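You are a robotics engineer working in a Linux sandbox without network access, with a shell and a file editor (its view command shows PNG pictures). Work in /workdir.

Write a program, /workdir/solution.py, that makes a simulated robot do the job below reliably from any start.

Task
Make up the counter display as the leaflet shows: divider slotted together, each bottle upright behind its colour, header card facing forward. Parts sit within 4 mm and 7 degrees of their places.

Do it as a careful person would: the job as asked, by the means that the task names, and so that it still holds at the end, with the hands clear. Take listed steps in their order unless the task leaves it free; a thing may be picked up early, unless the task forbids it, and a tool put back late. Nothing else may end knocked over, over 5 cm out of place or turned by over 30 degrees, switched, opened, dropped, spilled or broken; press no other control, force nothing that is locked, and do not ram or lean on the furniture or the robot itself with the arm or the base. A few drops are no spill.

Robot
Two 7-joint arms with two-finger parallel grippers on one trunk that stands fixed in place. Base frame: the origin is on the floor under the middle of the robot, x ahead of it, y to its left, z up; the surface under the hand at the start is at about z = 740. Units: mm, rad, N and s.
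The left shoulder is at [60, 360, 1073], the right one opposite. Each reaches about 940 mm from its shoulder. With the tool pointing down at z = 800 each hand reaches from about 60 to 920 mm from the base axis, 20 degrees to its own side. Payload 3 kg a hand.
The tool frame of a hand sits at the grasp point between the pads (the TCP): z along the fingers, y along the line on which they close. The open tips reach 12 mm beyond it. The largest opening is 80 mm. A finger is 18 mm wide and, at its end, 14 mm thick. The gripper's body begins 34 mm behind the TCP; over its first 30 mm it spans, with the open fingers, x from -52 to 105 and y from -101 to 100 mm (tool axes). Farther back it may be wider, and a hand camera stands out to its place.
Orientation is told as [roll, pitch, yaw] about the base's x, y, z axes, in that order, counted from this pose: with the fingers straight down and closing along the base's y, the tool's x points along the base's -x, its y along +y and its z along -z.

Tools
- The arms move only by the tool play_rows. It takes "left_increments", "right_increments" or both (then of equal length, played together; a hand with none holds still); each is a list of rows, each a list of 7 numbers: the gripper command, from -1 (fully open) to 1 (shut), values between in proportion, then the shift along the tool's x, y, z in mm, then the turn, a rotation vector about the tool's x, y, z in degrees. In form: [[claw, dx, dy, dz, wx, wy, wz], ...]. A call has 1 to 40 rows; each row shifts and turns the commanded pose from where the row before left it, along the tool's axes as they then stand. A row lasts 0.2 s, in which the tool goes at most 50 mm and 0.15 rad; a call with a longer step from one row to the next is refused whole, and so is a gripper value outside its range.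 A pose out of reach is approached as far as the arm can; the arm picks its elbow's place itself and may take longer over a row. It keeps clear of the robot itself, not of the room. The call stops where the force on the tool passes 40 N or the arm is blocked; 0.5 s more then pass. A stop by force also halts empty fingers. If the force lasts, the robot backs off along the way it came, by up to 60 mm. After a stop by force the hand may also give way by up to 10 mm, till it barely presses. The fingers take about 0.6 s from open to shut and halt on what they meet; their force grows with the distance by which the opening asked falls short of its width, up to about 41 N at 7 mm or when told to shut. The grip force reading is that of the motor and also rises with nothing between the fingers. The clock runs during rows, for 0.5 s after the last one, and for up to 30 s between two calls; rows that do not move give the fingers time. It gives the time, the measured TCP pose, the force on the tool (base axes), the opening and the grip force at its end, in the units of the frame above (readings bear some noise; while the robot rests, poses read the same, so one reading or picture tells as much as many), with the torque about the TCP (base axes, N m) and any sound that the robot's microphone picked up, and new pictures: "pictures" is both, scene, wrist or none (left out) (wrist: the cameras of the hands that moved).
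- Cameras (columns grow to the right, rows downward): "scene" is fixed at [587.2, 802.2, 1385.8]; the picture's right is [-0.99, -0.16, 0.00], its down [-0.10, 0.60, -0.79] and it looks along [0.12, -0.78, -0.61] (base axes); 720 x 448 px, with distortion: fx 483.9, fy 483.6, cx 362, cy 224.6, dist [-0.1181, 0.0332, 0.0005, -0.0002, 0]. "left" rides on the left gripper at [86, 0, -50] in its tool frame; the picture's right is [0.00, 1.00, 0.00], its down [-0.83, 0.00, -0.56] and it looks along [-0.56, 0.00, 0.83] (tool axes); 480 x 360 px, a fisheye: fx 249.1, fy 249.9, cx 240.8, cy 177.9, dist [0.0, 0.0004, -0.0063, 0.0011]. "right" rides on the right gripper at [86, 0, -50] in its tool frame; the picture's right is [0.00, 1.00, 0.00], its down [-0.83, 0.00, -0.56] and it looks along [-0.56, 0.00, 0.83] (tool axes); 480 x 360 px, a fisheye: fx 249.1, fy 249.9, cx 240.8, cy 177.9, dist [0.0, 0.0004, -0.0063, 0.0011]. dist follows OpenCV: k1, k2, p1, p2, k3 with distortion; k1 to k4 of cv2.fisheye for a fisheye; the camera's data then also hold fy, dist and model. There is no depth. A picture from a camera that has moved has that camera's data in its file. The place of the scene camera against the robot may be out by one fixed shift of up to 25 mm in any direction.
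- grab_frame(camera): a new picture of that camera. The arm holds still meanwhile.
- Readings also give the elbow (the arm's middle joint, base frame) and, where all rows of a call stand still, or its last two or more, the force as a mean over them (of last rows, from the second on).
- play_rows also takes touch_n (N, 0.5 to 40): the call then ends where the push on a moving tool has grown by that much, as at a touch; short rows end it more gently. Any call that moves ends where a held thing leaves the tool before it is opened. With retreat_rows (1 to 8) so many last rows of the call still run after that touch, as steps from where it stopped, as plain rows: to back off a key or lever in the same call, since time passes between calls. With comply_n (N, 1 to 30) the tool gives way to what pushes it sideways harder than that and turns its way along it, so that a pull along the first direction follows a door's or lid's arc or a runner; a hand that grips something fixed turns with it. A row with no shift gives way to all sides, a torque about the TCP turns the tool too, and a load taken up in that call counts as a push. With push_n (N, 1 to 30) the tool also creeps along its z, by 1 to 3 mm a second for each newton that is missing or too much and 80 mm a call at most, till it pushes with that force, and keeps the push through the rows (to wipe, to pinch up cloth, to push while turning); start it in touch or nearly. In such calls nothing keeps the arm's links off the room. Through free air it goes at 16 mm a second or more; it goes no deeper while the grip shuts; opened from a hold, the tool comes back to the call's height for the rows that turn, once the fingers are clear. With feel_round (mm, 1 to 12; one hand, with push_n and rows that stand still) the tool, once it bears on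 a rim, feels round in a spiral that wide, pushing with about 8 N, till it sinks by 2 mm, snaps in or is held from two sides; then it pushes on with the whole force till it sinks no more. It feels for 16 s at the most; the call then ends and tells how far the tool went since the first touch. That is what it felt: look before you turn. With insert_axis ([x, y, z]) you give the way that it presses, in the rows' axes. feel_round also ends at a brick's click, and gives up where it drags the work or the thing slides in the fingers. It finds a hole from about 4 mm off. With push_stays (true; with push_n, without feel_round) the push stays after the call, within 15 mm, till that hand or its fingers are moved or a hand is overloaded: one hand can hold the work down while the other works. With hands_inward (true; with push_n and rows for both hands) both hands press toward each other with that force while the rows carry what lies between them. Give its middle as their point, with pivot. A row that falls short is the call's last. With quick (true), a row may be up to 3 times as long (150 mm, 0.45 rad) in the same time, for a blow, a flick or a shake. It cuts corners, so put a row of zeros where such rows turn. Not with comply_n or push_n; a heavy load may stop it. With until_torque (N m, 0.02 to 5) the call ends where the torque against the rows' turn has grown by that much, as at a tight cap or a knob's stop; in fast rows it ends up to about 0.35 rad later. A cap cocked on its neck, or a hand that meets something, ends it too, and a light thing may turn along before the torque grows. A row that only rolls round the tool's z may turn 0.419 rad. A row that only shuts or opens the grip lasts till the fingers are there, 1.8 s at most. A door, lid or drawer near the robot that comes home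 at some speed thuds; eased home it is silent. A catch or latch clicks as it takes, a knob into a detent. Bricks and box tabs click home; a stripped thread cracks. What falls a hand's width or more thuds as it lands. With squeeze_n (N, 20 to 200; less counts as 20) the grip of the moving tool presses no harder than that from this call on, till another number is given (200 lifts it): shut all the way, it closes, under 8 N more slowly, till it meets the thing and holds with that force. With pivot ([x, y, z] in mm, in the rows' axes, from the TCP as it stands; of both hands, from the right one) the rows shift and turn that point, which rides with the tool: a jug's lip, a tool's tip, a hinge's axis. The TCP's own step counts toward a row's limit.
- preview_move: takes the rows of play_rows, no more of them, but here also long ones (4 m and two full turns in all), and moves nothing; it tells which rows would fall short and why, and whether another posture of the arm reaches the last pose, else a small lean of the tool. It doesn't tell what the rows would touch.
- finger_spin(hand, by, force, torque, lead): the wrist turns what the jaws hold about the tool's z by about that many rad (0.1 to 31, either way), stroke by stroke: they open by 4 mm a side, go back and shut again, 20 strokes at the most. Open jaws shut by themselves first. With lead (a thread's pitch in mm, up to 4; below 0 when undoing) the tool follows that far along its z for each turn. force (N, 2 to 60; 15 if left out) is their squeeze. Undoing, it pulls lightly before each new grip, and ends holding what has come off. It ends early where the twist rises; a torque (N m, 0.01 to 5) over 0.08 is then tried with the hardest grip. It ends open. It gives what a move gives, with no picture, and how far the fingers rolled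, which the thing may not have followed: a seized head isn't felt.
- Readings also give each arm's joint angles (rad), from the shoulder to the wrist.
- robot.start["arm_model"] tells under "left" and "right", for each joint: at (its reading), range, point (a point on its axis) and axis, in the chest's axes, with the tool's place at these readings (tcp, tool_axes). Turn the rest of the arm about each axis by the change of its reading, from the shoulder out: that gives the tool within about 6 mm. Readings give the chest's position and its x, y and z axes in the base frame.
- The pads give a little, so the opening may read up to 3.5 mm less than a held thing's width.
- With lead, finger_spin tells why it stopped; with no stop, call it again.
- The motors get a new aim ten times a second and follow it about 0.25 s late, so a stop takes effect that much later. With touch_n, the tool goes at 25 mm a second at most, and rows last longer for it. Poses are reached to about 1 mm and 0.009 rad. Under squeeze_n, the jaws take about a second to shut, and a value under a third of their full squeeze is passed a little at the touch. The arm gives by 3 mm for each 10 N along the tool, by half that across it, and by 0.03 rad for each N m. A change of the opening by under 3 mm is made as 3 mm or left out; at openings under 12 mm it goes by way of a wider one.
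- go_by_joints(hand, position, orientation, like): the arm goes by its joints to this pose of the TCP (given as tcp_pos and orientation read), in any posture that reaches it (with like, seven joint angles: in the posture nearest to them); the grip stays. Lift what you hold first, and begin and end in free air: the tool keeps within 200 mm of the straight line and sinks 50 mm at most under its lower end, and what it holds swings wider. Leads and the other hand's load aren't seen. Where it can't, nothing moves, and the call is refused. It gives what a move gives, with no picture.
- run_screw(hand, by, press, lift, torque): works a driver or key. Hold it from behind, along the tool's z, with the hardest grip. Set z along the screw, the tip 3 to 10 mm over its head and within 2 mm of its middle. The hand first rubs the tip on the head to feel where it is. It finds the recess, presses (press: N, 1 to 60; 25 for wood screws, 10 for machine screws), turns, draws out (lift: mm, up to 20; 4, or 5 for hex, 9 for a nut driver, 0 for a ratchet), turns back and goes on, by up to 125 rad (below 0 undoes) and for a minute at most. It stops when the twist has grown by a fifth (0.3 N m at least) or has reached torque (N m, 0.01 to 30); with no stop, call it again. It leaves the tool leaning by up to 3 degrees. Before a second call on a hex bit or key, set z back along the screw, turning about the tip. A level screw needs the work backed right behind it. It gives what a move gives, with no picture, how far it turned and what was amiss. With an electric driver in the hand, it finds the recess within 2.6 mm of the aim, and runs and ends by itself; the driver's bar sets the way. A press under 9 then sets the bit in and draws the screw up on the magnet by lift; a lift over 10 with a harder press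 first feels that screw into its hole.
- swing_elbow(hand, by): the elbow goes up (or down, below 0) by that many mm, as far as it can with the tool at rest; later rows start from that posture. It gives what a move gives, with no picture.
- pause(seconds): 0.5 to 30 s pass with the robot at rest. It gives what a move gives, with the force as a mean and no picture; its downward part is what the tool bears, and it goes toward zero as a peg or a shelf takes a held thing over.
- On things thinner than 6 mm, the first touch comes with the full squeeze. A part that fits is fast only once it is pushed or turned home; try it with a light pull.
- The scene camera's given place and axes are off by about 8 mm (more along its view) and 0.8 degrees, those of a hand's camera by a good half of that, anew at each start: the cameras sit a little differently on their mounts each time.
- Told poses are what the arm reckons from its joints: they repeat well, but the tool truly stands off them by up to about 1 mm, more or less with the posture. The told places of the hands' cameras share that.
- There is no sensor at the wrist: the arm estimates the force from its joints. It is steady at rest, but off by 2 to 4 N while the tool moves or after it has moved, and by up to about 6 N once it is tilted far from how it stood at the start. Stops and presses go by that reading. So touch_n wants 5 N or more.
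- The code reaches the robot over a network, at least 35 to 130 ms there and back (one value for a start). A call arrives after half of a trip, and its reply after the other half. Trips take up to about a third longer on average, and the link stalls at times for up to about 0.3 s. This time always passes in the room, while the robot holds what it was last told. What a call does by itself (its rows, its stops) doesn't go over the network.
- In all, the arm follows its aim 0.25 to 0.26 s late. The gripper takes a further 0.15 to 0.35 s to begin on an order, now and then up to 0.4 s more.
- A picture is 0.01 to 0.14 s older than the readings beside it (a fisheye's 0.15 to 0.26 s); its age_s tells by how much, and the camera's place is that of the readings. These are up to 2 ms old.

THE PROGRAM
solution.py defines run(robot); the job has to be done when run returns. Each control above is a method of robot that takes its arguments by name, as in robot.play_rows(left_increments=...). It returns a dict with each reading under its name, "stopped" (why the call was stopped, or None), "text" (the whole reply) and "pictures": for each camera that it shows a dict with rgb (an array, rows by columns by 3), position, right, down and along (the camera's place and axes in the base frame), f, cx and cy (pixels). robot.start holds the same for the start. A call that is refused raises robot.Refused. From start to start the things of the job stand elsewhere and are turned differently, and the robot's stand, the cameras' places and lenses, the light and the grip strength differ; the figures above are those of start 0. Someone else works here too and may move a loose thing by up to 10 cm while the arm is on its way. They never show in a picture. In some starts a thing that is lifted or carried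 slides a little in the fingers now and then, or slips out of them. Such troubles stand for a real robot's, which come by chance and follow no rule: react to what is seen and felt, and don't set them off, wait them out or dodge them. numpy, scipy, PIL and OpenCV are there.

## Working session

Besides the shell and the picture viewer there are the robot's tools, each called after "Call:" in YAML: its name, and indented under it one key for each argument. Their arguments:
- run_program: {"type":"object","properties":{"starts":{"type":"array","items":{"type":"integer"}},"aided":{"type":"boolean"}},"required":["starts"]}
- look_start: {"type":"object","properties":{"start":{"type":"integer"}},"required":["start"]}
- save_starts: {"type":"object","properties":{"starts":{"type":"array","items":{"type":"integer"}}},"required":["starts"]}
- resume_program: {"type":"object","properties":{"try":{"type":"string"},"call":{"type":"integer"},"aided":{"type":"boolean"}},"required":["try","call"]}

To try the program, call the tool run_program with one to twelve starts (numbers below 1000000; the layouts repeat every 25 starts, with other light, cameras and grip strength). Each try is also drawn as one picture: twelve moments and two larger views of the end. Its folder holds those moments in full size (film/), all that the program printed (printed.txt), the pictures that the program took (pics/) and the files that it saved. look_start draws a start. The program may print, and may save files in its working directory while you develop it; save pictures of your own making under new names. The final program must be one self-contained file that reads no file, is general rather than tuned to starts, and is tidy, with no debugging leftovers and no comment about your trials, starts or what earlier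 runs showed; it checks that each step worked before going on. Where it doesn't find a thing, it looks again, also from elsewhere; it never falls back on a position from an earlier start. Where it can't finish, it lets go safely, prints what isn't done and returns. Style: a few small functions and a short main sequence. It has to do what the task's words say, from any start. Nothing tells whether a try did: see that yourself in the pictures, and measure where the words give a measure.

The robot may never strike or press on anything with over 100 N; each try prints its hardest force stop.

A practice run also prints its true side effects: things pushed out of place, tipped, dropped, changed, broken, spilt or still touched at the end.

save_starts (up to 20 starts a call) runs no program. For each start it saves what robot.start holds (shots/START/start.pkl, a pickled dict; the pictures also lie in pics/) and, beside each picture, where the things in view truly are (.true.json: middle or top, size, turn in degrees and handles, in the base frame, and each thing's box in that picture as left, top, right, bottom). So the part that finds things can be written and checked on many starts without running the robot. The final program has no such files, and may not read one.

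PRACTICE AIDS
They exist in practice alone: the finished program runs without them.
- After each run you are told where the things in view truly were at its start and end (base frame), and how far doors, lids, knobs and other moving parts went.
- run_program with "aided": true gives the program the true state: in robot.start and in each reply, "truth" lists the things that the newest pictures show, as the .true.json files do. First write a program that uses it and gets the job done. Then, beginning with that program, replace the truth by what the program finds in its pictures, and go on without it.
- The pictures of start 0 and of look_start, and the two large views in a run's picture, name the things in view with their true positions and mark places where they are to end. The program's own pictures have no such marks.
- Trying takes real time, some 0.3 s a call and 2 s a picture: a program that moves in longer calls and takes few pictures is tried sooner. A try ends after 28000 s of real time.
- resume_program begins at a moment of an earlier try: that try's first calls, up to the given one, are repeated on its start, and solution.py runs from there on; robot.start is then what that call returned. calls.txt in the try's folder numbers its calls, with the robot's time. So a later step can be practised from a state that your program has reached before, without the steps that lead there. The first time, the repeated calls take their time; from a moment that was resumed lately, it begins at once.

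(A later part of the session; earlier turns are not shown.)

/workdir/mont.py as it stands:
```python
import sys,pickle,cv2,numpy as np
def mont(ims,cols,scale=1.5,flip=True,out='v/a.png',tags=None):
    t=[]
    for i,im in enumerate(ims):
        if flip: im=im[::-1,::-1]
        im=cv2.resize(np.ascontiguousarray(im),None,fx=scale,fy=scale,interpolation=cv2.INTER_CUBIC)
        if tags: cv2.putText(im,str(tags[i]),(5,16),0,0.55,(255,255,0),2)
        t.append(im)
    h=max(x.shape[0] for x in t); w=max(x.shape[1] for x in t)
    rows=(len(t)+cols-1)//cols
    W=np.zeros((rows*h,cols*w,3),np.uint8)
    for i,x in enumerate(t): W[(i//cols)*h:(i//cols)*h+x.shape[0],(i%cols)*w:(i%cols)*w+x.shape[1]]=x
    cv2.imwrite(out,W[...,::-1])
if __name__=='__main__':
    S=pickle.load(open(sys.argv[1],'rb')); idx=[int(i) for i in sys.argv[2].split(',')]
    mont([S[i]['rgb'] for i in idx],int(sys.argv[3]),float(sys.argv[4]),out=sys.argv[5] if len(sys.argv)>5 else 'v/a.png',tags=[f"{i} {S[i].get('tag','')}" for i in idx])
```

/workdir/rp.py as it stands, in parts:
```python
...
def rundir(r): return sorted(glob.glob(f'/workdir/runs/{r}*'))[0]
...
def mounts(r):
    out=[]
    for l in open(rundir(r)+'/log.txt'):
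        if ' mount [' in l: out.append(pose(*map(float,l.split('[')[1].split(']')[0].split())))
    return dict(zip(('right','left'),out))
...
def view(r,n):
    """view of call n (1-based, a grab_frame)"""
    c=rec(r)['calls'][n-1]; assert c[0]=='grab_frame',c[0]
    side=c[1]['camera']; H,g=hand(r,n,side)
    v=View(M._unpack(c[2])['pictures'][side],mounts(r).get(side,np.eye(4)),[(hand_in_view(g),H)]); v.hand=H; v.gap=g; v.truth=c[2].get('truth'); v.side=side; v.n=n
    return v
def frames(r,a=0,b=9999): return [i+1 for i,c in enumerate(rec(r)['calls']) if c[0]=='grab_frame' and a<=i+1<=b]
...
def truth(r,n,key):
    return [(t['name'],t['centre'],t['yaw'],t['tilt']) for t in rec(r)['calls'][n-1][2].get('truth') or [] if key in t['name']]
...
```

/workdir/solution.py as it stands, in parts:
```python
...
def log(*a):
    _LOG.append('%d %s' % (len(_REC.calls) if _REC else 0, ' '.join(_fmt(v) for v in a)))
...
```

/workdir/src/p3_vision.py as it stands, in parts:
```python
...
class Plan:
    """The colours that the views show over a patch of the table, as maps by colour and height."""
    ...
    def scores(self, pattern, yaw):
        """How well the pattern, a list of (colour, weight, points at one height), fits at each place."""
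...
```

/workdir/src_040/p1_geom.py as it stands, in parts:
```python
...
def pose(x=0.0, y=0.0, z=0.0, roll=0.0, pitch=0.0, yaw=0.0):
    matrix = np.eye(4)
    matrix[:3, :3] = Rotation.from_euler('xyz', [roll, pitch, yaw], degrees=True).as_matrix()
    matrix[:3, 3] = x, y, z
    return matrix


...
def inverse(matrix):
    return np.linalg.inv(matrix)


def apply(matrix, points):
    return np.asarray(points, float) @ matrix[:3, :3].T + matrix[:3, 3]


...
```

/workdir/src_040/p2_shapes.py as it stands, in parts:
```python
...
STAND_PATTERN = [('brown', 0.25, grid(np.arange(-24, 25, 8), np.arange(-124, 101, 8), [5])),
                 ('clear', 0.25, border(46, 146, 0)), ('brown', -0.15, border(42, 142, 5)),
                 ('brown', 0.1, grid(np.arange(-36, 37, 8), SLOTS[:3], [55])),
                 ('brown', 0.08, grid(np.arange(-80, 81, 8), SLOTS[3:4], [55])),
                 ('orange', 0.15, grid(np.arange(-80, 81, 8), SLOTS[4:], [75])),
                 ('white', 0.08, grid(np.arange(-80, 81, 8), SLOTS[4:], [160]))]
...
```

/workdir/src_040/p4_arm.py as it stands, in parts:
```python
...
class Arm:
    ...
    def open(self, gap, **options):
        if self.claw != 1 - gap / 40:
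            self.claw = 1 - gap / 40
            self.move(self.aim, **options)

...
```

Call:
run_program:
  starts: [28,29,30,31,36,38,39,40]
  aided: true

```text
start 28: the program ran to its end; ended at 515 s after 359 calls; force stops 0; side effects: none; picture: runs/041_start28/film.png
truly, at the start (base frame, mm): counter box middle [620.0, 122.0, 771.0], turned 101.0 degrees; long divider strip middle [747.0, 333.0, 777.0], turned -87.0 degrees; short divider strip middle [582.0, 324.0, 777.0], turned -87.0 degrees; short divider strip middle [637.0, 327.0, 777.0], turned -87.0 degrees; short divider strip middle [692.0, 330.0, 777.0], turned -87.0 degrees; header card middle [800.0, 336.0, 833.0], turned -87.0 degrees; blue display bottle middle [496.0, -132.0, 797.0], turned -148.0 degrees; white display bottle middle [488.0, -215.0, 797.0], turned -98.0 degrees; pink display bottle middle [509.0, -339.0, 797.0], turned -86.0 degrees; orange display bottle middle [639.0, -82.0, 797.0], turned -100.0 degrees; blue display bottle middle [575.0, -327.0, 797.0], turned -89.0 degrees; white display bottle middle [720.0, -70.0, 797.0], turned -100.0 degrees; orange display bottle middle [715.0, -258.0, 797.0], turned -112.0 degrees; pink display bottle middle [774.0, -321.0, 797.0], turned -95.0 degrees; purple display bottle middle [575.0, -232.0, 797.0], turned -67.0 degrees; strip stand middle [692.0, 330.0, 752.0], turned -87.0 degrees
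truly, at the end (base frame, mm): counter box middle [615.0, 103.0, 771.0], turned 130.0 degrees; long divider strip middle [618.0, 105.0, 773.0], turned -50.0 degrees; short divider strip middle [618.0, 106.0, 773.0], turned -139.0 degrees; short divider strip middle [647.0, 71.0, 773.0], turned -139.0 degrees; short divider strip middle [589.0, 140.0, 773.0], turned -142.0 degrees; header card middle [796.0, 421.0, 830.0], turned -88.0 degrees; blue display bottle middle [496.0, -132.0, 797.0], turned -148.0 degrees; white display bottle middle [488.0, -215.0, 797.0], turned -98.0 degrees; pink display bottle middle [509.0, -339.0, 797.0], turned -86.0 degrees; orange display bottle middle [585.0, 108.0, 801.0], turned 50.0 degrees; blue display bottle middle [575.0, -327.0, 797.0], turned -89.0 degrees; white display bottle middle [744.0, -8.0, 760.0], turned -154.0 degrees; orange display bottle middle [715.0, -258.0, 797.0], turned -112.0 degrees; pink display bottle middle [774.0, -321.0, 797.0], turned -95.0 degrees; purple display bottle middle [575.0, -232.0, 797.0], turned -67.0 degrees
Stopped: a white bottle is out of reach or leaves the hand no room.
Not in the display: the header, 7 of the bottles.

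start 29: the program ran to its end; ended at 999 s after 657 calls; force stops 0; side effects: none; picture: runs/041_start29/film.png
truly, at the start (base frame, mm): counter box middle [605.0, -41.0, 771.0], turned 46.0 degrees; long divider strip middle [543.0, 309.0, 777.0], turned -69.0 degrees; short divider strip middle [390.0, 249.0, 777.0], turned -69.0 degrees; short divider strip middle [441.0, 269.0, 777.0], turned -69.0 degrees; short divider strip middle [492.0, 289.0, 777.0], turned -69.0 degrees; header card middle [593.0, 329.0, 833.0], turned -69.0 degrees; blue display bottle middle [461.0, -109.0, 797.0], turned -119.0 degrees; white display bottle middle [428.0, -226.0, 797.0], turned -87.0 degrees; pink display bottle middle [421.0, -295.0, 797.0], turned -119.0 degrees; orange display bottle middle [500.0, -200.0, 797.0], turned -114.0 degrees; blue display bottle middle [500.0, -402.0, 797.0], turned -100.0 degrees; white display bottle middle [620.0, -204.0, 797.0], turned -118.0 degrees; orange display bottle middle [679.0, -297.0, 797.0], turned -113.0 degrees; pink display bottle middle [666.0, -390.0, 797.0], turned 55.0 degrees; purple display bottle middle [525.0, -282.0, 797.0], turned -67.0 degrees; strip stand middle [492.0, 289.0, 752.0], turned -69.0 degrees
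truly, at the end (base frame, mm): counter box middle [605.0, -37.0, 771.0], turned 48.0 degrees; long divider strip middle [607.0, -39.0, 773.0], turned 48.0 degrees; short divider strip middle [607.0, -39.0, 773.0], turned 136.0 degrees; short divider strip middle [577.0, -73.0, 773.0], turned -42.0 degrees; short divider strip middle [638.0, -6.0, 773.0], turned 138.0 degrees; header card middle [572.0, -7.0, 829.0], turned 48.0 degrees; blue display bottle middle [636.0, 26.0, 801.0], turned -58.0 degrees; white display bottle middle [608.0, -70.0, 801.0], turned -17.0 degrees; pink display bottle middle [546.0, -76.0, 801.0], turned 64.0 degrees; orange display bottle middle [605.0, -7.0, 801.0], turned -41.0 degrees; blue display bottle middle [669.0, -5.0, 801.0], turned -2.0 degrees; white display bottle middle [576.0, -39.0, 801.0], turned 144.0 degrees; orange display bottle middle [640.0, -37.0, 801.0], turned -25.0 degrees; pink display bottle middle [580.0, -105.0, 801.0], turned 148.0 degrees; purple display bottle middle [525.0, -282.0, 797.0], turned -67.0 degrees; strip stand middle [493.0, 290.0, 752.0], turned -69.0 degrees
The display is made up.

start 30: the program ran to its end; ended at 1420 s after 900 calls; force stops 0; side effects: wj glue on the floor; picture: runs/041_start30/film.png
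truly, at the start (base frame, mm): counter box middle [770.0, -122.0, 771.0], turned -17.0 degrees; long divider strip middle [790.0, 183.0, 777.0], turned -75.0 degrees; short divider strip middle [631.0, 140.0, 777.0], turned -75.0 degrees; short divider strip middle [684.0, 154.0, 777.0], turned -75.0 degrees; short divider strip middle [737.0, 169.0, 777.0], turned -75.0 degrees; header card middle [842.0, 197.0, 833.0], turned -75.0 degrees; blue display bottle middle [616.0, -237.0, 797.0], turned -125.0 degrees; white display bottle middle [586.0, -332.0, 797.0], turned -52.0 degrees; pink display bottle middle [603.0, -412.0, 797.0], turned -117.0 degrees; orange display bottle middle [698.0, -289.0, 797.0], turned -102.0 degrees; blue display bottle middle [700.0, -502.0, 797.0], turned 42.0 degrees; white display bottle middle [839.0, -297.0, 797.0], turned 73.0 degrees; orange display bottle middle [927.0, -315.0, 797.0], turned -112.0 degrees; pink display bottle middle [815.0, -509.0, 797.0], turned -154.0 degrees; purple display bottle middle [725.0, -382.0, 797.0], turned -67.0 degrees; strip stand middle [737.0, 169.0, 752.0], turned -75.0 degrees
truly, at the end (base frame, mm): counter box middle [665.0, -56.0, 771.0], turned -18.0 degrees; long divider strip middle [664.0, -60.0, 773.0], turned 163.0 degrees; short divider strip middle [664.0, -60.0, 773.0], turned 73.0 degrees; short divider strip middle [621.0, -46.0, 773.0], turned 73.0 degrees; short divider strip middle [707.0, -73.0, 773.0], turned 71.0 degrees; header card middle [811.0, 282.0, 830.0], turned -73.0 degrees; blue display bottle middle [923.0, -212.0, 759.0], turned 37.0 degrees; white display bottle middle [-85.0, -522.0, 20.0], turned -105.0 degrees; pink display bottle middle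 [603.0, -412.0, 797.0], turned -117.0 degrees; orange display bottle middle [749.0, -466.0, 797.0], turned -113.0 degrees; blue display bottle middle [700.0, -502.0, 797.0], turned 42.0 degrees; white display bottle middle [645.0, -345.0, 797.0], turned 75.0 degrees; orange display bottle middle [811.0, -571.0, 797.0], turned -130.0 degrees; pink display bottle middle [815.0, -509.0, 797.0], turned -154.0 degrees; purple display bottle middle [721.0, -376.0, 797.0], turned -66.0 degrees
Stopped: a blue bottle is out of reach or leaves the hand no room.
Not in the display: the header, 8 of the bottles.

start 31: the program ran to its end; ended at 814 s after 526 calls; force stops 1, the hardest at 50 N; side effects: none; picture: runs/041_start31/film.png
truly, at the start (base frame, mm): counter box middle [744.0, 64.0, 771.0], turned 131.0 degrees; long divider strip middle [806.0, 312.0, 777.0], turned -60.0 degrees; short divider strip middle [662.0, 230.0, 777.0], turned -60.0 degrees; short divider strip middle [710.0, 258.0, 777.0], turned -60.0 degrees; short divider strip middle [758.0, 285.0, 777.0], turned -60.0 degrees; header card middle [852.0, 339.0, 833.0], turned -60.0 degrees; blue display bottle middle [674.0, -144.0, 797.0], turned -128.0 degrees; white display bottle middle [660.0, -220.0, 797.0], turned -76.0 degrees; pink display bottle middle [671.0, -306.0, 797.0], turned -53.0 degrees; orange display bottle middle [772.0, -109.0, 797.0], turned -104.0 degrees; blue display bottle middle [776.0, -359.0, 797.0], turned -74.0 degrees; white display bottle middle [886.0, -90.0, 797.0], turned -96.0 degrees; orange display bottle middle [894.0, -226.0, 797.0], turned -83.0 degrees; pink display bottle middle [920.0, -333.0, 797.0], turned -38.0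 degrees; purple display bottle middle [775.0, -232.0, 797.0], turned -67.0 degrees; strip stand middle [758.0, 285.0, 752.0], turned -60.0 degrees
truly, at the end (base frame, mm): counter box middle [671.0, -1.0, 771.0], turned 71.0 degrees; long divider strip middle [674.0, -3.0, 773.0], turned 71.0 degrees; short divider strip middle [674.0, -3.0, 773.0], turned 163.0 degrees; short divider strip middle [659.0, -45.0, 773.0], turned 160.0 degrees; short divider strip middle [689.0, 40.0, 773.0], turned 159.0 degrees; header card middle [812.0, 415.0, 830.0], turned -60.0 degrees; blue display bottle middle [676.0, 70.0, 801.0], turned -32.0 degrees; white display bottle middle [646.0, -17.0, 801.0], turned 27.0 degrees; pink display bottle middle [630.0, -58.0, 801.0], turned 58.0 degrees; orange display bottle middle [712.0, 25.0, 822.0], turned -4.0 degrees; blue display bottle middle [776.0, -359.0, 797.0], turned -74.0 degrees; white display bottle middle [704.0, -224.0, 797.0], turned -13.0 degrees; orange display bottle middle [894.0, -226.0, 797.0], turned -83.0 degrees; pink display bottle middle [920.0, -333.0, 797.0], turned -38.0 degrees
Stopped: the right arm is held up.
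Not in the display: the header, 4 of the bottles.

start 36: the program ran to its end; ended at 174 s after 120 calls; force stops 0; side effects: none; picture: runs/041_start36/film.png
truly, at the start (base frame, mm): counter box middle [629.0, 162.0, 771.0], turned -16.0 degrees; long divider strip middle [795.0, 375.0, 777.0], turned -62.0 degrees; short divider strip middle [649.0, 298.0, 777.0], turned -62.0 degrees; short divider strip middle [697.0, 324.0, 777.0], turned -62.0 degrees; short divider strip middle [746.0, 350.0, 777.0], turned -62.0 degrees; header card middle [842.0, 400.0, 833.0], turned -62.0 degrees; blue display bottle middle [559.0, -157.0, 797.0], turned -93.0 degrees; white display bottle middle [569.0, -248.0, 797.0], turned -81.0 degrees; pink display bottle middle [562.0, -334.0, 797.0], turned -102.0 degrees; orange display bottle middle [758.0, -68.0, 797.0], turned -98.0 degrees; blue display bottle middle [677.0, -345.0, 797.0], turned -64.0 degrees; white display bottle middle [673.0, -38.0, 797.0], turned -64.0 degrees; orange display bottle middle [798.0, -151.0, 797.0], turned -144.0 degrees; pink display bottle middle [858.0, -257.0, 797.0], turned -88.0 degrees; purple display bottle middle [675.0, -232.0, 797.0], turned -67.0 degrees; strip stand middle [746.0, 350.0, 752.0], turned -62.0 degrees
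truly, at the end (base frame, mm): counter box middle [613.0, 140.0, 771.0], turned -46.0 degrees; long divider strip middle [795.0, 375.0, 777.0], turned -62.0 degrees; short divider strip middle [649.0, 298.0, 777.0], turned -62.0 degrees; short divider strip middle [697.0, 324.0, 777.0], turned -62.0 degrees; short divider strip middle [746.0, 350.0, 777.0], turned -62.0 degrees; header card middle [842.0, 400.0, 833.0], turned -62.0 degrees; blue display bottle middle [559.0, -157.0, 797.0], turned -93.0 degrees; white display bottle middle [569.0, -248.0, 797.0], turned -81.0 degrees; pink display bottle middle [562.0, -334.0, 797.0], turned -102.0 degrees; orange display bottle middle [758.0, -68.0, 797.0], turned -98.0 degrees; blue display bottle middle [677.0, -345.0, 797.0], turned -64.0 degrees; white display bottle middle [673.0, -38.0, 797.0], turned -64.0 degrees; orange display bottle middle [798.0, -151.0, 797.0], turned -144.0 degrees; pink display bottle middle [858.0, -257.0, 797.0], turned -88.0 degrees
Stopped: the left arm is held up.
Not in the display: the short strip 1, the short strip 2, the short strip 3, the long strip, the header, 8 of the bottles.

start 38: the program ran to its end; ended at 1588 s after 1078 calls; force stops 0; side effects: none; picture: runs/041_start38/film.png
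truly, at the start (base frame, mm): counter box middle [733.0, -54.0, 771.0], turned -162.0 degrees; long divider strip middle [866.0, 152.0, 777.0], turned -103.0 degrees; short divider strip middle [705.0, 189.0, 777.0], turned -103.0 degrees; short divider strip middle [759.0, 176.0, 777.0], turned -103.0 degrees; short divider strip middle [812.0, 164.0, 777.0], turned -103.0 degrees; header card middle [918.0, 140.0, 833.0], turned -103.0 degrees; blue display bottle middle [731.0, -198.0, 797.0], turned -104.0 degrees; white display bottle middle [649.0, -393.0, 797.0], turned -93.0 degrees; pink display bottle middle [583.0, -437.0, 797.0], turned -78.0 degrees; orange display bottle middle [630.0, -284.0, 797.0], turned -100.0 degrees; blue display bottle middle [700.0, -456.0, 797.0], turned -74.0 degrees; white display bottle middle [801.0, -243.0, 797.0], turned -97.0 degrees; orange display bottle middle [816.0, -344.0, 797.0], turned -99.0 degrees; pink display bottle middle [817.0, -453.0, 797.0], turned -35.0 degrees; purple display bottle middle [725.0, -382.0, 797.0], turned -67.0 degrees; strip stand middle [812.0, 164.0, 752.0], turned -103.0 degrees
truly, at the end (base frame, mm): counter box middle [631.0, -23.0, 771.0], turned -162.0 degrees; long divider strip middle [630.0, -19.0, 773.0], turned -162.0 degrees; short divider strip middle [630.0, -19.0, 773.0], turned -72.0 degrees; short divider strip middle [673.0, -5.0, 773.0], turned -72.0 degrees; short divider strip middle [586.0, -32.0, 773.0], turned -72.0 degrees; header card middle [643.0, -65.0, 829.0], turned -162.0 degrees; blue display bottle middle [573.0, -62.0, 801.0], turned -146.0 degrees; white display bottle middle [645.0, 9.0, 801.0], turned -117.0 degrees; pink display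 bottle middle [701.0, -21.0, 801.0], turned -97.0 degrees; blue display bottle middle [557.0, -18.0, 801.0], turned -93.0 degrees; orange display bottle middle [603.0, -5.0, 801.0], turned -162.0 degrees; pink display bottle middle [687.0, 22.0, 801.0], turned -55.0 degrees; purple display bottle middle [725.0, -382.0, 797.0], turned -67.0 degrees
The display is made up.

start 39: the program ran to its end; ended at 686 s after 443 calls; force stops 1, the hardest at 40 N; side effects: wj glue is still touched; picture: runs/041_start39/film.png
truly, at the start (base frame, mm): counter box middle [631.0, 3.0, 771.0], turned -16.0 degrees; long divider strip middle [796.0, 160.0, 777.0], turned -100.0 degrees; short divider strip middle [633.0, 189.0, 777.0], turned -100.0 degrees; short divider strip middle [687.0, 179.0, 777.0], turned -100.0 degrees; short divider strip middle [741.0, 169.0, 777.0], turned -100.0 degrees; header card middle [848.0, 150.0, 833.0], turned -100.0 degrees; blue display bottle middle [529.0, -192.0, 797.0], turned -137.0 degrees; white display bottle middle [607.0, -243.0, 797.0], turned -44.0 degrees; pink display bottle middle [604.0, -486.0, 797.0], turned -82.0 degrees; orange display bottle middle [766.0, -148.0, 797.0], turned -91.0 degrees; blue display bottle middle [566.0, -335.0, 797.0], turned 176.0 degrees; white display bottle middle [808.0, -244.0, 797.0], turned -95.0 degrees; orange display bottle middle [743.0, -292.0, 797.0], turned -97.0 degrees; pink display bottle middle [814.0, -422.0, 797.0], turned -83.0 degrees; purple display bottle middle [675.0, -332.0, 797.0], turned -67.0 degrees; strip stand middle [741.0, 169.0, 752.0], turned -100.0 degrees
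truly, at the end (base frame, mm): counter box middle [637.0, 5.0, 771.0], turned -17.0 degrees; long divider strip middle [636.0, 1.0, 773.0], turned -16.0 degrees; short divider strip middle [636.0, 1.0, 773.0], turned 74.0 degrees; short divider strip middle [593.0, 14.0, 773.0], turned 73.0 degrees; short divider strip middle [680.0, -11.0, 773.0], turned 71.0 degrees; header card middle [818.0, 242.0, 830.0], turned -100.0 degrees; blue display bottle middle [708.0, 3.0, 801.0], turned 63.0 degrees; white display bottle middle [394.0, -499.0, 1007.0], turned -67.0 degrees; pink display bottle middle [604.0, -486.0, 797.0], turned -82.0 degrees; orange display bottle middle [665.0, 16.0, 801.0], turned -80.0 degrees; blue display bottle middle [566.0, -335.0, 797.0], turned 176.0 degrees; white display bottle middle [808.0, -244.0, 797.0], turned -95.0 degrees; orange display bottle middle [743.0, -292.0, 797.0], turned -97.0 degrees; pink display bottle middle [814.0, -422.0, 797.0], turned -83.0 degrees; purple display bottle middle [675.0, -332.0, 797.0], turned -67.0 degrees
Stopped: the right arm is held up.
Stopped: the right arm is held up.
Not in the display: the header, 6 of the bottles.

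start 40: the program ran to its end; ended at 1747 s after 1174 calls; force stops 0; side effects: wj glue on the floor; picture: runs/041_start40/film.png
truly, at the start (base frame, mm): counter box middle [606.0, -11.0, 771.0], turned -138.0 degrees; long divider strip middle [769.0, 160.0, 777.0], turned -99.0 degrees; short divider strip middle [606.0, 186.0, 777.0], turned -99.0 degrees; short divider strip middle [660.0, 177.0, 777.0], turned -99.0 degrees; short divider strip middle [714.0, 169.0, 777.0], turned -99.0 degrees; header card middle [821.0, 152.0, 833.0], turned -99.0 degrees; blue display bottle middle [591.0, -266.0, 797.0], turned -118.0 degrees; white display bottle middle [600.0, -389.0, 797.0], turned -5.0 degrees; pink display bottle middle [522.0, -358.0, 797.0], turned -64.0 degrees; orange display bottle middle [771.0, -181.0, 797.0], turned -106.0 degrees; blue display bottle middle [590.0, -474.0, 797.0], turned -92.0 degrees; white display bottle middle [704.0, -173.0, 797.0], turned -104.0 degrees; orange display bottle middle [823.0, -336.0, 797.0], turned -122.0 degrees; pink display bottle middle [818.0, -484.0, 797.0], turned -44.0 degrees; purple display bottle middle [675.0, -382.0, 797.0], turned -67.0 degrees; strip stand middle [714.0, 169.0, 752.0], turned -99.0 degrees
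truly, at the end (base frame, mm): counter box middle [613.0, -21.0, 771.0], turned -137.0 degrees; long divider strip middle [610.0, -19.0, 773.0], turned -137.0 degrees; short divider strip middle [610.0, -19.0, 773.0], turned -47.0 degrees; short divider strip middle [644.0, 12.0, 773.0], turned -46.0 degrees; short divider strip middle [576.0, -50.0, 773.0], turned -49.0 degrees; header card middle [818.0, 240.0, 830.0], turned -99.0 degrees; blue display bottle middle [576.0, -83.0, 801.0], turned 78.0 degrees; white display bottle middle [612.0, 13.0, 801.0], turned -119.0 degrees; pink display bottle middle [677.0, 10.0, 801.0], turned -67.0 degrees; orange display bottle middle [606.0, -52.0, 801.0], turned -116.0 degrees; blue display bottle middle [431.0, -354.0, 19.0], turned 28.0 degrees; white display bottle middle [644.0, -20.0, 801.0], turned -123.0 degrees; orange display bottle middle [578.0, -18.0, 801.0], turned -145.0 degrees; pink display bottle middle [818.0, -484.0, 797.0], turned -44.0 degrees; purple display bottle middle [675.0, -382.0, 797.0], turned -67.0 degrees
Stopped: no blue bottle is in sight.
Not in the display: the header, 2 of the bottles.
```

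```bash
cd /workdir; W=220 ./lg 041_start36 60 130 all | cut -c1-230 | tail -42
```

```text
85   seen pink [855.0 -255.0]  1.60
85   seen blue [555.0 -155.0]  1.56
85   seen purple [675.0 -230.0]  1.55
85   seen white [670.0 -35.0]  1.55
85   seen white [570.0 -245.0]  1.54
85   seen orange [755.0 -65.0]  1.50
85   seen orange [795.0 -150.0]  1.46
85   seen white [390.0 -10.0]  1.29
85   seen white [405.0 195.0]  1.24
86   l swing [654.2 -114.1 1060.0 0.0 0.0 -38.6] e [0.5 0.2 -0.7 0.1 0.1 -0.0] 
88 search stand [1025.2 -405.4 3.1] 0.74
88 plan -30.00 [-20.0 -20.0] 0.00
89   l swing [631.1 162.2 990.0 0.0 0.0 -15.7] e [-0.2 0.5 0.0 -0.1 -0.3 0.0] 
90   l [631.1 162.2 945.0 0.0 0.0 -15.7] e [0.6 -0.5 -0.3 0.2 0.3 0.0] g 79.90 F (0.20 -1.60 -2.70) 
92 confirm box [629.2 161.7 -15.9] moved [-1.7 -1.1 -0.2] 0.98
93   l [631.2 162.1 944.9 0.0 0.1 -15.7] e [0.5 -0.9 0.1 0.2 0.2 -0.1] g 22.10 F (-0.10 -1.60 -3.20) 
94   l [631.2 161.8 990.0 0.1 0.1 -15.7] e [0.5 -0.2 -0.6 0.2 0.2 0.0] g 22.10 F (1.00 -0.80 -1.70) 
95   l swing [593.9 120.8 990.0 0.0 0.0 -15.9] e [0.3 0.3 -0.6 0.0 0.0 0.1] 
96   l [593.9 120.8 822.0 0.0 0.0 -15.9] e [0.1 -0.4 0.2 -0.1 0.1 0.1] g 22.10 F (-0.90 -1.20 -0.90) 
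98 confirm box [628.1 162.0 -15.7] moved [-1.1 0.1 0.2] 0.92
99   l [593.0 121.0 822.1 0.0 0.0 -15.7] e [-0.3 -0.2 0.4 -0.1 0.1 -0.1] g 22.10 F (-0.40 -0.40 -0.90) 
100   l [593.0 121.0 787.0 0.0 0.0 -15.7] e [-0.3 -0.3 0.0 -0.1 0.1 -0.1] g 22.10 F (1.70 0.10 -0.70) 
101   l [592.9 120.9 787.0 -0.0 0.0 -15.7] e [-0.4 -0.2 -0.0 -0.1 0.1 -0.1] g 2.60 F (1.50 0.00 -0.80) 
102   l [560.2 124.2 787.0 0.0 0.0 -45.7] e [0.1 -1.1 0.2 0.0 -0.1 -0.0] g 2.60 F (1.20 -1.30 -2.90) 
103   l [560.0 124.0 787.1 0.0 -0.0 -45.7] e [0.7 0.1 0.3 -0.0 -0.2 -0.0] g 21.40 F (0.80 -1.90 -3.10) 
104   l [560.1 123.9 822.1 -0.0 -0.1 -45.7] e [0.0 -0.0 0.2 0.1 -0.1 -0.0] g 21.40 F (-1.00 -1.80 -1.00) 
105   l [560.1 123.9 990.0 0.0 -0.1 -45.7] e [0.1 -0.5 0.1 -0.0 -0.1 -0.0] g 21.40 F (0.10 0.10 -0.90) 
106   l swing [610.3 141.4 990.0 0.0 0.0 -45.7] e [0.1 0.0 -0.9 -0.4 0.2 0.1] 
107   l [610.3 141.4 945.0 0.0 0.0 -45.7] e [0.5 0.2 1.1 0.2 -0.3 0.0] g 21.40 F (0.60 0.50 -0.80) 
109 confirm box [612.0 141.5 -45.8] moved [1.1 1.3 -0.1] 0.97
110   l [610.4 141.3 990.0 0.1 -0.1 -45.7] e [0.0 -0.1 1.3 0.3 -0.3 -0.1] g 21.40 F (2.30 -1.60 -3.40) 
111   l swing [668.7 -122.7 990.0 0.0 0.0 3.1] e [0.0 -0.5 -0.1 -0.2 -0.2 -0.1] 
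112   l [673.6 -126.6 945.0 0.0 0.0 3.1] e [-0.5 0.9 0.1 0.3 0.2 -0.1] g 21.40 F (-0.70 -0.70 -1.10) 
114 confirm stand [1022.1 -409.3 2.4] moved [-3.3 -3.7 -0.7] 0.76
115   l [666.2 -120.6 990.0 0.1 0.0 3.1] e [0.1 -0.2 -0.6 0.2 0.1 -0.1] g 21.40 F (0.50 -0.50 -2.30) 
116   l swing [634.1 -162.2 990.0 0.0 0.0 2.4] e [0.5 0.3 -0.1 0.2 0.1 0.2] 
117   l [1026.6 -519.2 823.0 0.0 0.0 2.4] e [-361.5 358.3 159.9 0.0 -0.1 -0.3] g 21.40 F (1.30 -1.40 -1.90) ASTRAY
118   l [1026.6 -519.2 823.0 0.0 0.0 2.4] e [-362.5 357.4 160.0 0.1 -0.1 -0.3] g 21.40 F (1.50 -1.50 -0.60) ASTRAY
118 STOPPED the left arm is held up
119   l [633.2 -162.3 990.0 0.1 -0.1 2.1] e [0.8 0.2 -0.6 -0.1 0.0 -0.0] g 21.40 F (1.40 0.20 -1.70) 
120   l swing [400.0 500.0 1060.0 0.0 0.0 0.0] e [-0.3 0.1 -0.3 -0.2 0.1 0.3] 
120 cpu 26.08
```

```bash
cd /workdir; grep -e SETBACK -e STOPPED -e MISSED -e ASTRAY -e Error -e "from side" -e FORCED runs/041*/log.txt | sed 's/runs.041_start//; s/.log.txt//' | cut -c1-130 | uniq -f1 -c | awk '{$1=$1};1' | head -90; grep -h "find_card long" runs/041*/log.txt | awk 'NR%1==0' | cut -c1-80 | grep -v "55\.0"
```

```text
1 28:300 FORCED (0 1) (655.80 20.20 1001.10)
1 28:300 SETBACK something slipped out of the right hand
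9 28:325 SETBACK a white bottle is out of reach or leaves the hand no room
1 28:357 STOPPED a white bottle is out of reach or leaves the hand no room
1 29:256 FORCED (0 3) (638.50 26.30 975.10)
1 29:256 SETBACK something slipped out of the right hand
1 29:276 FORCED (0 1) (594.10 -106.50 1000.50)
1 29:276 SETBACK something slipped out of the right hand
1 29:398 FORCED (0 0) (477.80 -195.20 1048.90)
1 29:398 SETBACK something slipped out of the right hand
1 29:438 SETBACK a bottle doesn't go in
1 29:558 FORCED (1 0) (578.80 -105.60 1046.40)
1 29:558 SETBACK something slipped out of the right hand
1 30:156 from side [-2.4 -16.0 -28.3] 0.83 near [-1.2 0.7 1.0] 0.40
1 30:167 from side [0.7 0.9 -0.5] 0.96 near [0.7 0.8 -0.4] 0.91
1 30:317 FORCED (0 3) (682.70 -137.50 1000.20)
2 30:317 SETBACK something slipped out of the right hand
2 30:479 SETBACK a white bottle is not where it was
1 30:621 SETBACK a white bottle is out of reach or leaves the hand no room
1 30:686 SETBACK a white bottle is not where it was
2 30:741 SETBACK something slipped out of the right hand
2 30:835 SETBACK a blue bottle is out of reach or leaves the hand no room
1 30:880 STOPPED a blue bottle is out of reach or leaves the hand no room
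1 31:26 SETBACK the stand is not in sight
1 31:329 FORCED (0 2) (678.50 5.20 1040.90)
1 31:329 SETBACK something slipped out of the right hand
1 31:499 SETBACK a white bottle is not where it was
1 31:519 r [687.4 -32.0 907.5 0.0 0.0 115.8] e [-0.8 -4.5 21.7 -2.6 0.3 -0.2] g 28.20 F (1.00 -2.40 32.90) ASTRAY
1 31:520 STOPPED the right arm is held up
1 36:26 SETBACK the stand is not in sight
1 36:117 l [1026.6 -519.2 823.0 0.0 0.0 2.4] e [-361.5 358.3 159.9 0.0 -0.1 -0.3] g 21.40 F (1.30 -1.40 -1.90) ASTRAY
1 36:118 l [1026.6 -519.2 823.0 0.0 0.0 2.4] e [-362.5 357.4 160.0 0.1 -0.1 -0.3] g 21.40 F (1.50 -1.50 -0.60) ASTRAY
1 36:118 STOPPED the left arm is held up
1 38:319 FORCED (0 2) (621.70 -165.60 928.70)
1 38:319 SETBACK something slipped out of the right hand
3 38:353 SETBACK a grip missed
1 38:456 FORCED (0 1) (657.70 -33.50 1047.70)
1 38:456 SETBACK something slipped out of the right hand
7 38:520 SETBACK a white bottle is not where it was
1 38:858 FORCED (1 2) (688.40 -144.40 951.90)
1 38:858 SETBACK something slipped out of the right hand
1 38:925 FORCED (1 1) (642.90 10.70 1046.20)
1 38:925 SETBACK something slipped out of the right hand
1 39:184 SETBACK the long strip stood off the midline
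1 39:340 FORCED (0 3) (692.50 -13.20 1057.30)
1 39:340 SETBACK something slipped out of the right hand
1 39:437 r [531.7 242.4 840.6 -0.9 -13.2 45.9] e [7.7 0.5 17.0 0.2 -0.9 -0.2] g 7.60 F (0.80 -0.40 26.30) ASTRAY
1 39:438 STOPPED the right arm is held up
1 39:439 r [531.7 242.4 840.6 -0.9 -13.2 46.2] e [6.0 0.4 13.4 -0.1 -1.0 -0.2] g 9.00 F (1.50 0.10 21.70) ASTRAY
1 39:440 r [531.7 242.4 840.6 -0.9 -13.2 46.2] e [5.2 0.7 10.7 0.6 -0.3 0.1] g 10.40 F (-1.60 1.70 36.40) ASTRAY
1 39:440 STOPPED the right arm is held up
1 39:441 r [532.9 244.9 990.0 -0.3 -13.5 46.3] e [-8.8 -0.2 -25.0 -0.6 1.4 0.0] g 10.10 F (-0.90 -0.20 1.20) ASTRAY
1 40:232 from side [0.7 -0.8 0.6] 0.93 near [0.7 -0.8 0.5] 0.92
1 40:313 FORCED (0 2) (608.70 -50.80 987.50)
1 40:313 SETBACK something slipped out of the right hand
5 40:384 SETBACK a bottle doesn't go in
1 40:583 FORCED (1 1) (604.00 -175.70 1000.50)
1 40:583 SETBACK something slipped out of the right hand
1 40:678 FORCED (1 2) (677.60 -149.80 976.60)
1 40:678 SETBACK something slipped out of the right hand
1 40:741 FORCED (1 3) (556.00 -165.70 1040.70)
1 40:741 SETBACK something slipped out of the right hand
9 40:788 SETBACK no blue bottle is in sight
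1 40:1172 STOPPED no blue bottle is in sight
114 find_card long strip [0.3 55.1 8.0 -0.1 0.0 0.0] 0.89
149 find_card long strip [0.8 -2.5 4.0 0.0 0.0 -179.9] 0.67
92 find_card long strip [1.0 55.4 8.0 0.0 0.0 -0.0] 0.83
127 find_card long strip [-0.3 -3.4 4.0 0.0 0.0 0.0] 0.72
193 find_card long strip [0.2 -3.1 4.0 0.0 0.0 179.6] 0.65
176 find_card long strip [0.1 -4.5 4.0 0.0 0.0 0.3] 0.86
134 find_card long strip [0.5 55.2 8.0 -0.7 0.0 0.0] 0.88
169 find_card long strip [-0.4 -3.1 4.0 0.0 0.0 -0.1] 0.75
115 find_card long strip [0.5 55.3 8.0 -0.3 0.0 0.0] 0.86
150 find_card long strip [-0.5 -5.8 4.0 0.0 0.0 0.4] 0.65
190 find_card long strip [-1.0 -5.3 4.0 0.0 0.0 0.4] 0.63
113 find_card long strip [0.6 55.5 8.0 -0.2 0.0 0.0] 0.89
148 find_card long strip [-0.3 -2.9 4.0 0.0 0.0 -0.4] 0.86
```

```bash
cd /workdir; grep -H -e "^[0-9]* stand \[" -e "^[0-9]* box \[" runs/04[01]*/log.txt runs/037*/log.txt | grep " stand " | sed 's/runs.//; s/.log.txt//; s/_start/_/' | awk '{print $1,$3,$4,$8,$9}' | tr '\n' ';'; echo; W=200 ./lg 041_start39 115 192; python -c "
from rp import *
r='041_start39'
for n in frames(r,125,192):
    b=truth(r,n,'counter box'); l=truth(r,n,'long')
    if b and l: print(n,b[0][1:3],l[0][1:], apply(inverse(pose(*b[0][1],yaw=b[0][2])),l[0][1]).round(1))
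print(mounts(r)['left'][:3,3])"
```

```text
040_28:26 [695.0 330.0 -88.0] 0.71;040_29:26 [490.0 290.0 -68.0] 0.71;040_30:26 [740.0 165.0 -76.0] 0.74;040_31:26 [750.0 275.0 -60.0] 0.48;040_31:52 [760.0 275.0 -56.0] 0.51;040_36:26 [1020.0 -415.0 -176.0] 0.48;040_36:52 [745.0 355.0 -60.0] 0.51;040_38:26 [810.0 160.0 -104.0] 0.75;040_39:26 [740.0 165.0 -100.0] 0.77;040_40:26 [710.0 165.0 -100.0] 0.72;041_28:26 [695.0 330.0 -88.0] 0.71;041_29:26 [490.0 290.0 -68.0] 0.71;041_30:26 [735.0 170.0 -76.0] 0.74;041_31:26 [755.0 270.0 -60.0] 0.48;041_31:52 [750.0 275.0 -60.0] 0.51;041_36:26 [1020.0 -415.0 0.0] 0.48;041_36:52 [1025.0 -410.0 4.0] 0.50;041_38:26 [810.0 160.0 -104.0] 0.75;041_39:26 [740.0 165.0 -100.0] 0.77;041_40:26 [710.0 165.0 -100.0] 0.72;037_25:26 [715.0 350.0 -76.0] 0.72;037_26:26 [725.0 230.0 -76.0] 0.75;037_27:26 [760.0 205.0 -88.0] 0.68;037_28:26 [695.0 330.0 -88.0] 0.71;037_32:26 [615.0 410.0 -92.0] 0.70;037_33:26 [595.0 260.0 -76.0] 0.70;037_34:26 [820.0 435.0 -124.0] 0.62;037_35:26 [710.0 265.0 -116.0] 0.57;037_37:26 [655.0 275.0 -112.0] 0.76;037_45:26 [680.0 235.0 -64.0] 0.73;037_46:26 [715.0 340.0 -108.0] 0.76;037_49:26 [690.0 250.0 -104.0] 0.80;
115 confirm stand [694.2 178.5 -99.8] moved [-0.5 0.1 0.2] 0.90
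115 find_card long strip [0.5 55.3 8.0 -0.3 0.0 0.0] 0.86
121 confirm stand [694.4 178.0 -99.9] moved [0.4 0.3 -0.0] 0.87
127 confirm box [632.4 1.9 -16.2] moved [2.4 -2.1 0.1] 0.98
127 looks right True
131 seated [4.3 -0.2 -0.4 0.0 -0.2 -0.2]
142 tilt (1 1 0)
150 confirm box [638.6 0.6 -15.8] moved [6.3 0.5 0.4] 0.96
150 find_card long strip [-0.5 -5.8 4.0 0.0 0.0 0.4] 0.65
156 confirm box [637.5 0.2 -15.9] moved [-1.0 -0.7 -0.1] 0.93
172 tilt (2 -6 -5)
182 tilt (3 3 3)
184 SETBACK the long strip stood off the midline
190 confirm box [639.0 0.6 -15.8] moved [1.4 0.7 0.1] 0.96
190 find_card long strip [-1.0 -5.3 4.0 0.0 0.0 0.4] 0.63
127 ([631.0, 3.0, 771.0], -16.0) ([556.0, -57.0, 970.0], -16.0, 1) [-55.6 -78.3 199. ]
133 ([637.0, 1.0, 771.0], -16.0) ([635.0, -3.0, 773.0], -16.0, 0) [-0.8 -4.4  2. ]
138 ([637.0, 1.0, 771.0], -16.0) ([635.0, -4.0, 773.0], -16.0, 0) [-0.5 -5.4  2. ]
140 ([637.0, 1.0, 771.0], -16.0) ([635.0, -4.0, 773.0], -16.0, 0) [-0.5 -5.4  2. ]
142 ([637.0, 1.0, 771.0], -16.0) ([635.0, -4.0, 773.0], -16.0, 0) [-0.5 -5.4  2. ]
150 ([637.0, 1.0, 771.0], -16.0) ([635.0, -4.0, 773.0], -16.0, 0) [-0.5 -5.4  2. ]
156 ([637.0, 1.0, 771.0], -16.0) ([635.0, -4.0, 773.0], -16.0, 0) [-0.5 -5.4  2. ]
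163 ([637.0, 1.0, 771.0], -16.0) ([636.0, -3.0, 773.0], -16.0, 0) [ 0.1 -4.1  2. ]
168 ([637.0, 1.0, 771.0], -16.0) ([635.0, -4.0, 773.0], -16.0, 0) [-0.5 -5.4  2. ]
170 ([637.0, 1.0, 771.0], -16.0) ([635.0, -4.0, 773.0], -16.0, 0) [-0.5 -5.4  2. ]
172 ([637.0, 1.0, 771.0], -16.0) ([635.0, -4.0, 773.0], -16.0, 0) [-0.5 -5.4  2. ]
178 ([637.0, 1.0, 771.0], -16.0) ([635.0, -3.0, 773.0], -16.0, 0) [-0.8 -4.4  2. ]
180 ([637.0, 1.0, 771.0], -16.0) ([635.0, -3.0, 773.0], -16.0, 0) [-0.8 -4.4  2. ]
182 ([637.0, 1.0, 771.0], -16.0) ([635.0, -3.0, 773.0], -16.0, 0) [-0.8 -4.4  2. ]
190 ([637.0, 1.0, 771.0], -16.0) ([635.0, -3.0, 773.0], -16.0, 0) [-0.8 -4.4  2. ]
[ 3.7  3.5 -0.9]
```

```bash
cd /workdir; python rp.py 041_start36 0-26 4 0.8; cat > t43.py <<'E'
from rp import *
for r in sys.argv[1:]:
    vs=[view(r,f) for f in frames(r,0,26)]
    for v in vs: v.camera=v.told
    P=Plan(vs,(280,-640),(1060,660),5)
    st=[l for l in open(rundir(r)+'/log.txt') if 'confirm stand' in l][0]; x,y,yaw=map(float,st.split('[')[1].split(']')[0].split())
    if r.startswith('041_start36'): x,y,yaw=746,350,-62
    for (x,y,yaw) in ((x,y,yaw),)+(((1020,-415,0),) if '36' in r else ()):
        i,j=int(round((x-280)/5)),int(round((y+640)/5))
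        print(r,x,y,'%.2f'%P.scores(STAND_PATTERN,yaw)[i,j],['%.2f'%(P.scores([t],yaw)[i,j]/t[1]) for t in STAND_PATTERN])
E
python t43.py 041_start36 041_start31 037_start35 037_start34 041_start39 041_start28
```

```text
041_start36 746 350 0.45 ['0.21', '0.67', '0.22', '0.27', '0.46', '0.98', '0.63']
041_start36 1020 -415 0.48 ['0.77', '0.60', '0.08', '0.91', '0.60', '0.06', '0.01']
041_start31 757.7 284.9 0.47 ['0.27', '0.70', '0.23', '0.35', '0.46', '0.99', '0.60']
037_start35 722.1 268.7 0.54 ['0.72', '0.97', '0.12', '0.20', '0.29', '0.10', '0.99']
037_start34 825.8 434.3 0.60 ['0.71', '0.75', '0.23', '0.70', '0.77', '0.44', '0.97']
041_start39 743.3 169.3 0.76 ['0.88', '0.90', '0.30', '0.84', '0.89', '0.84', '0.99']
041_start28 691.8 329.6 0.69 ['0.65', '0.76', '0.31', '0.82', '0.96', '0.98', '0.99']
```

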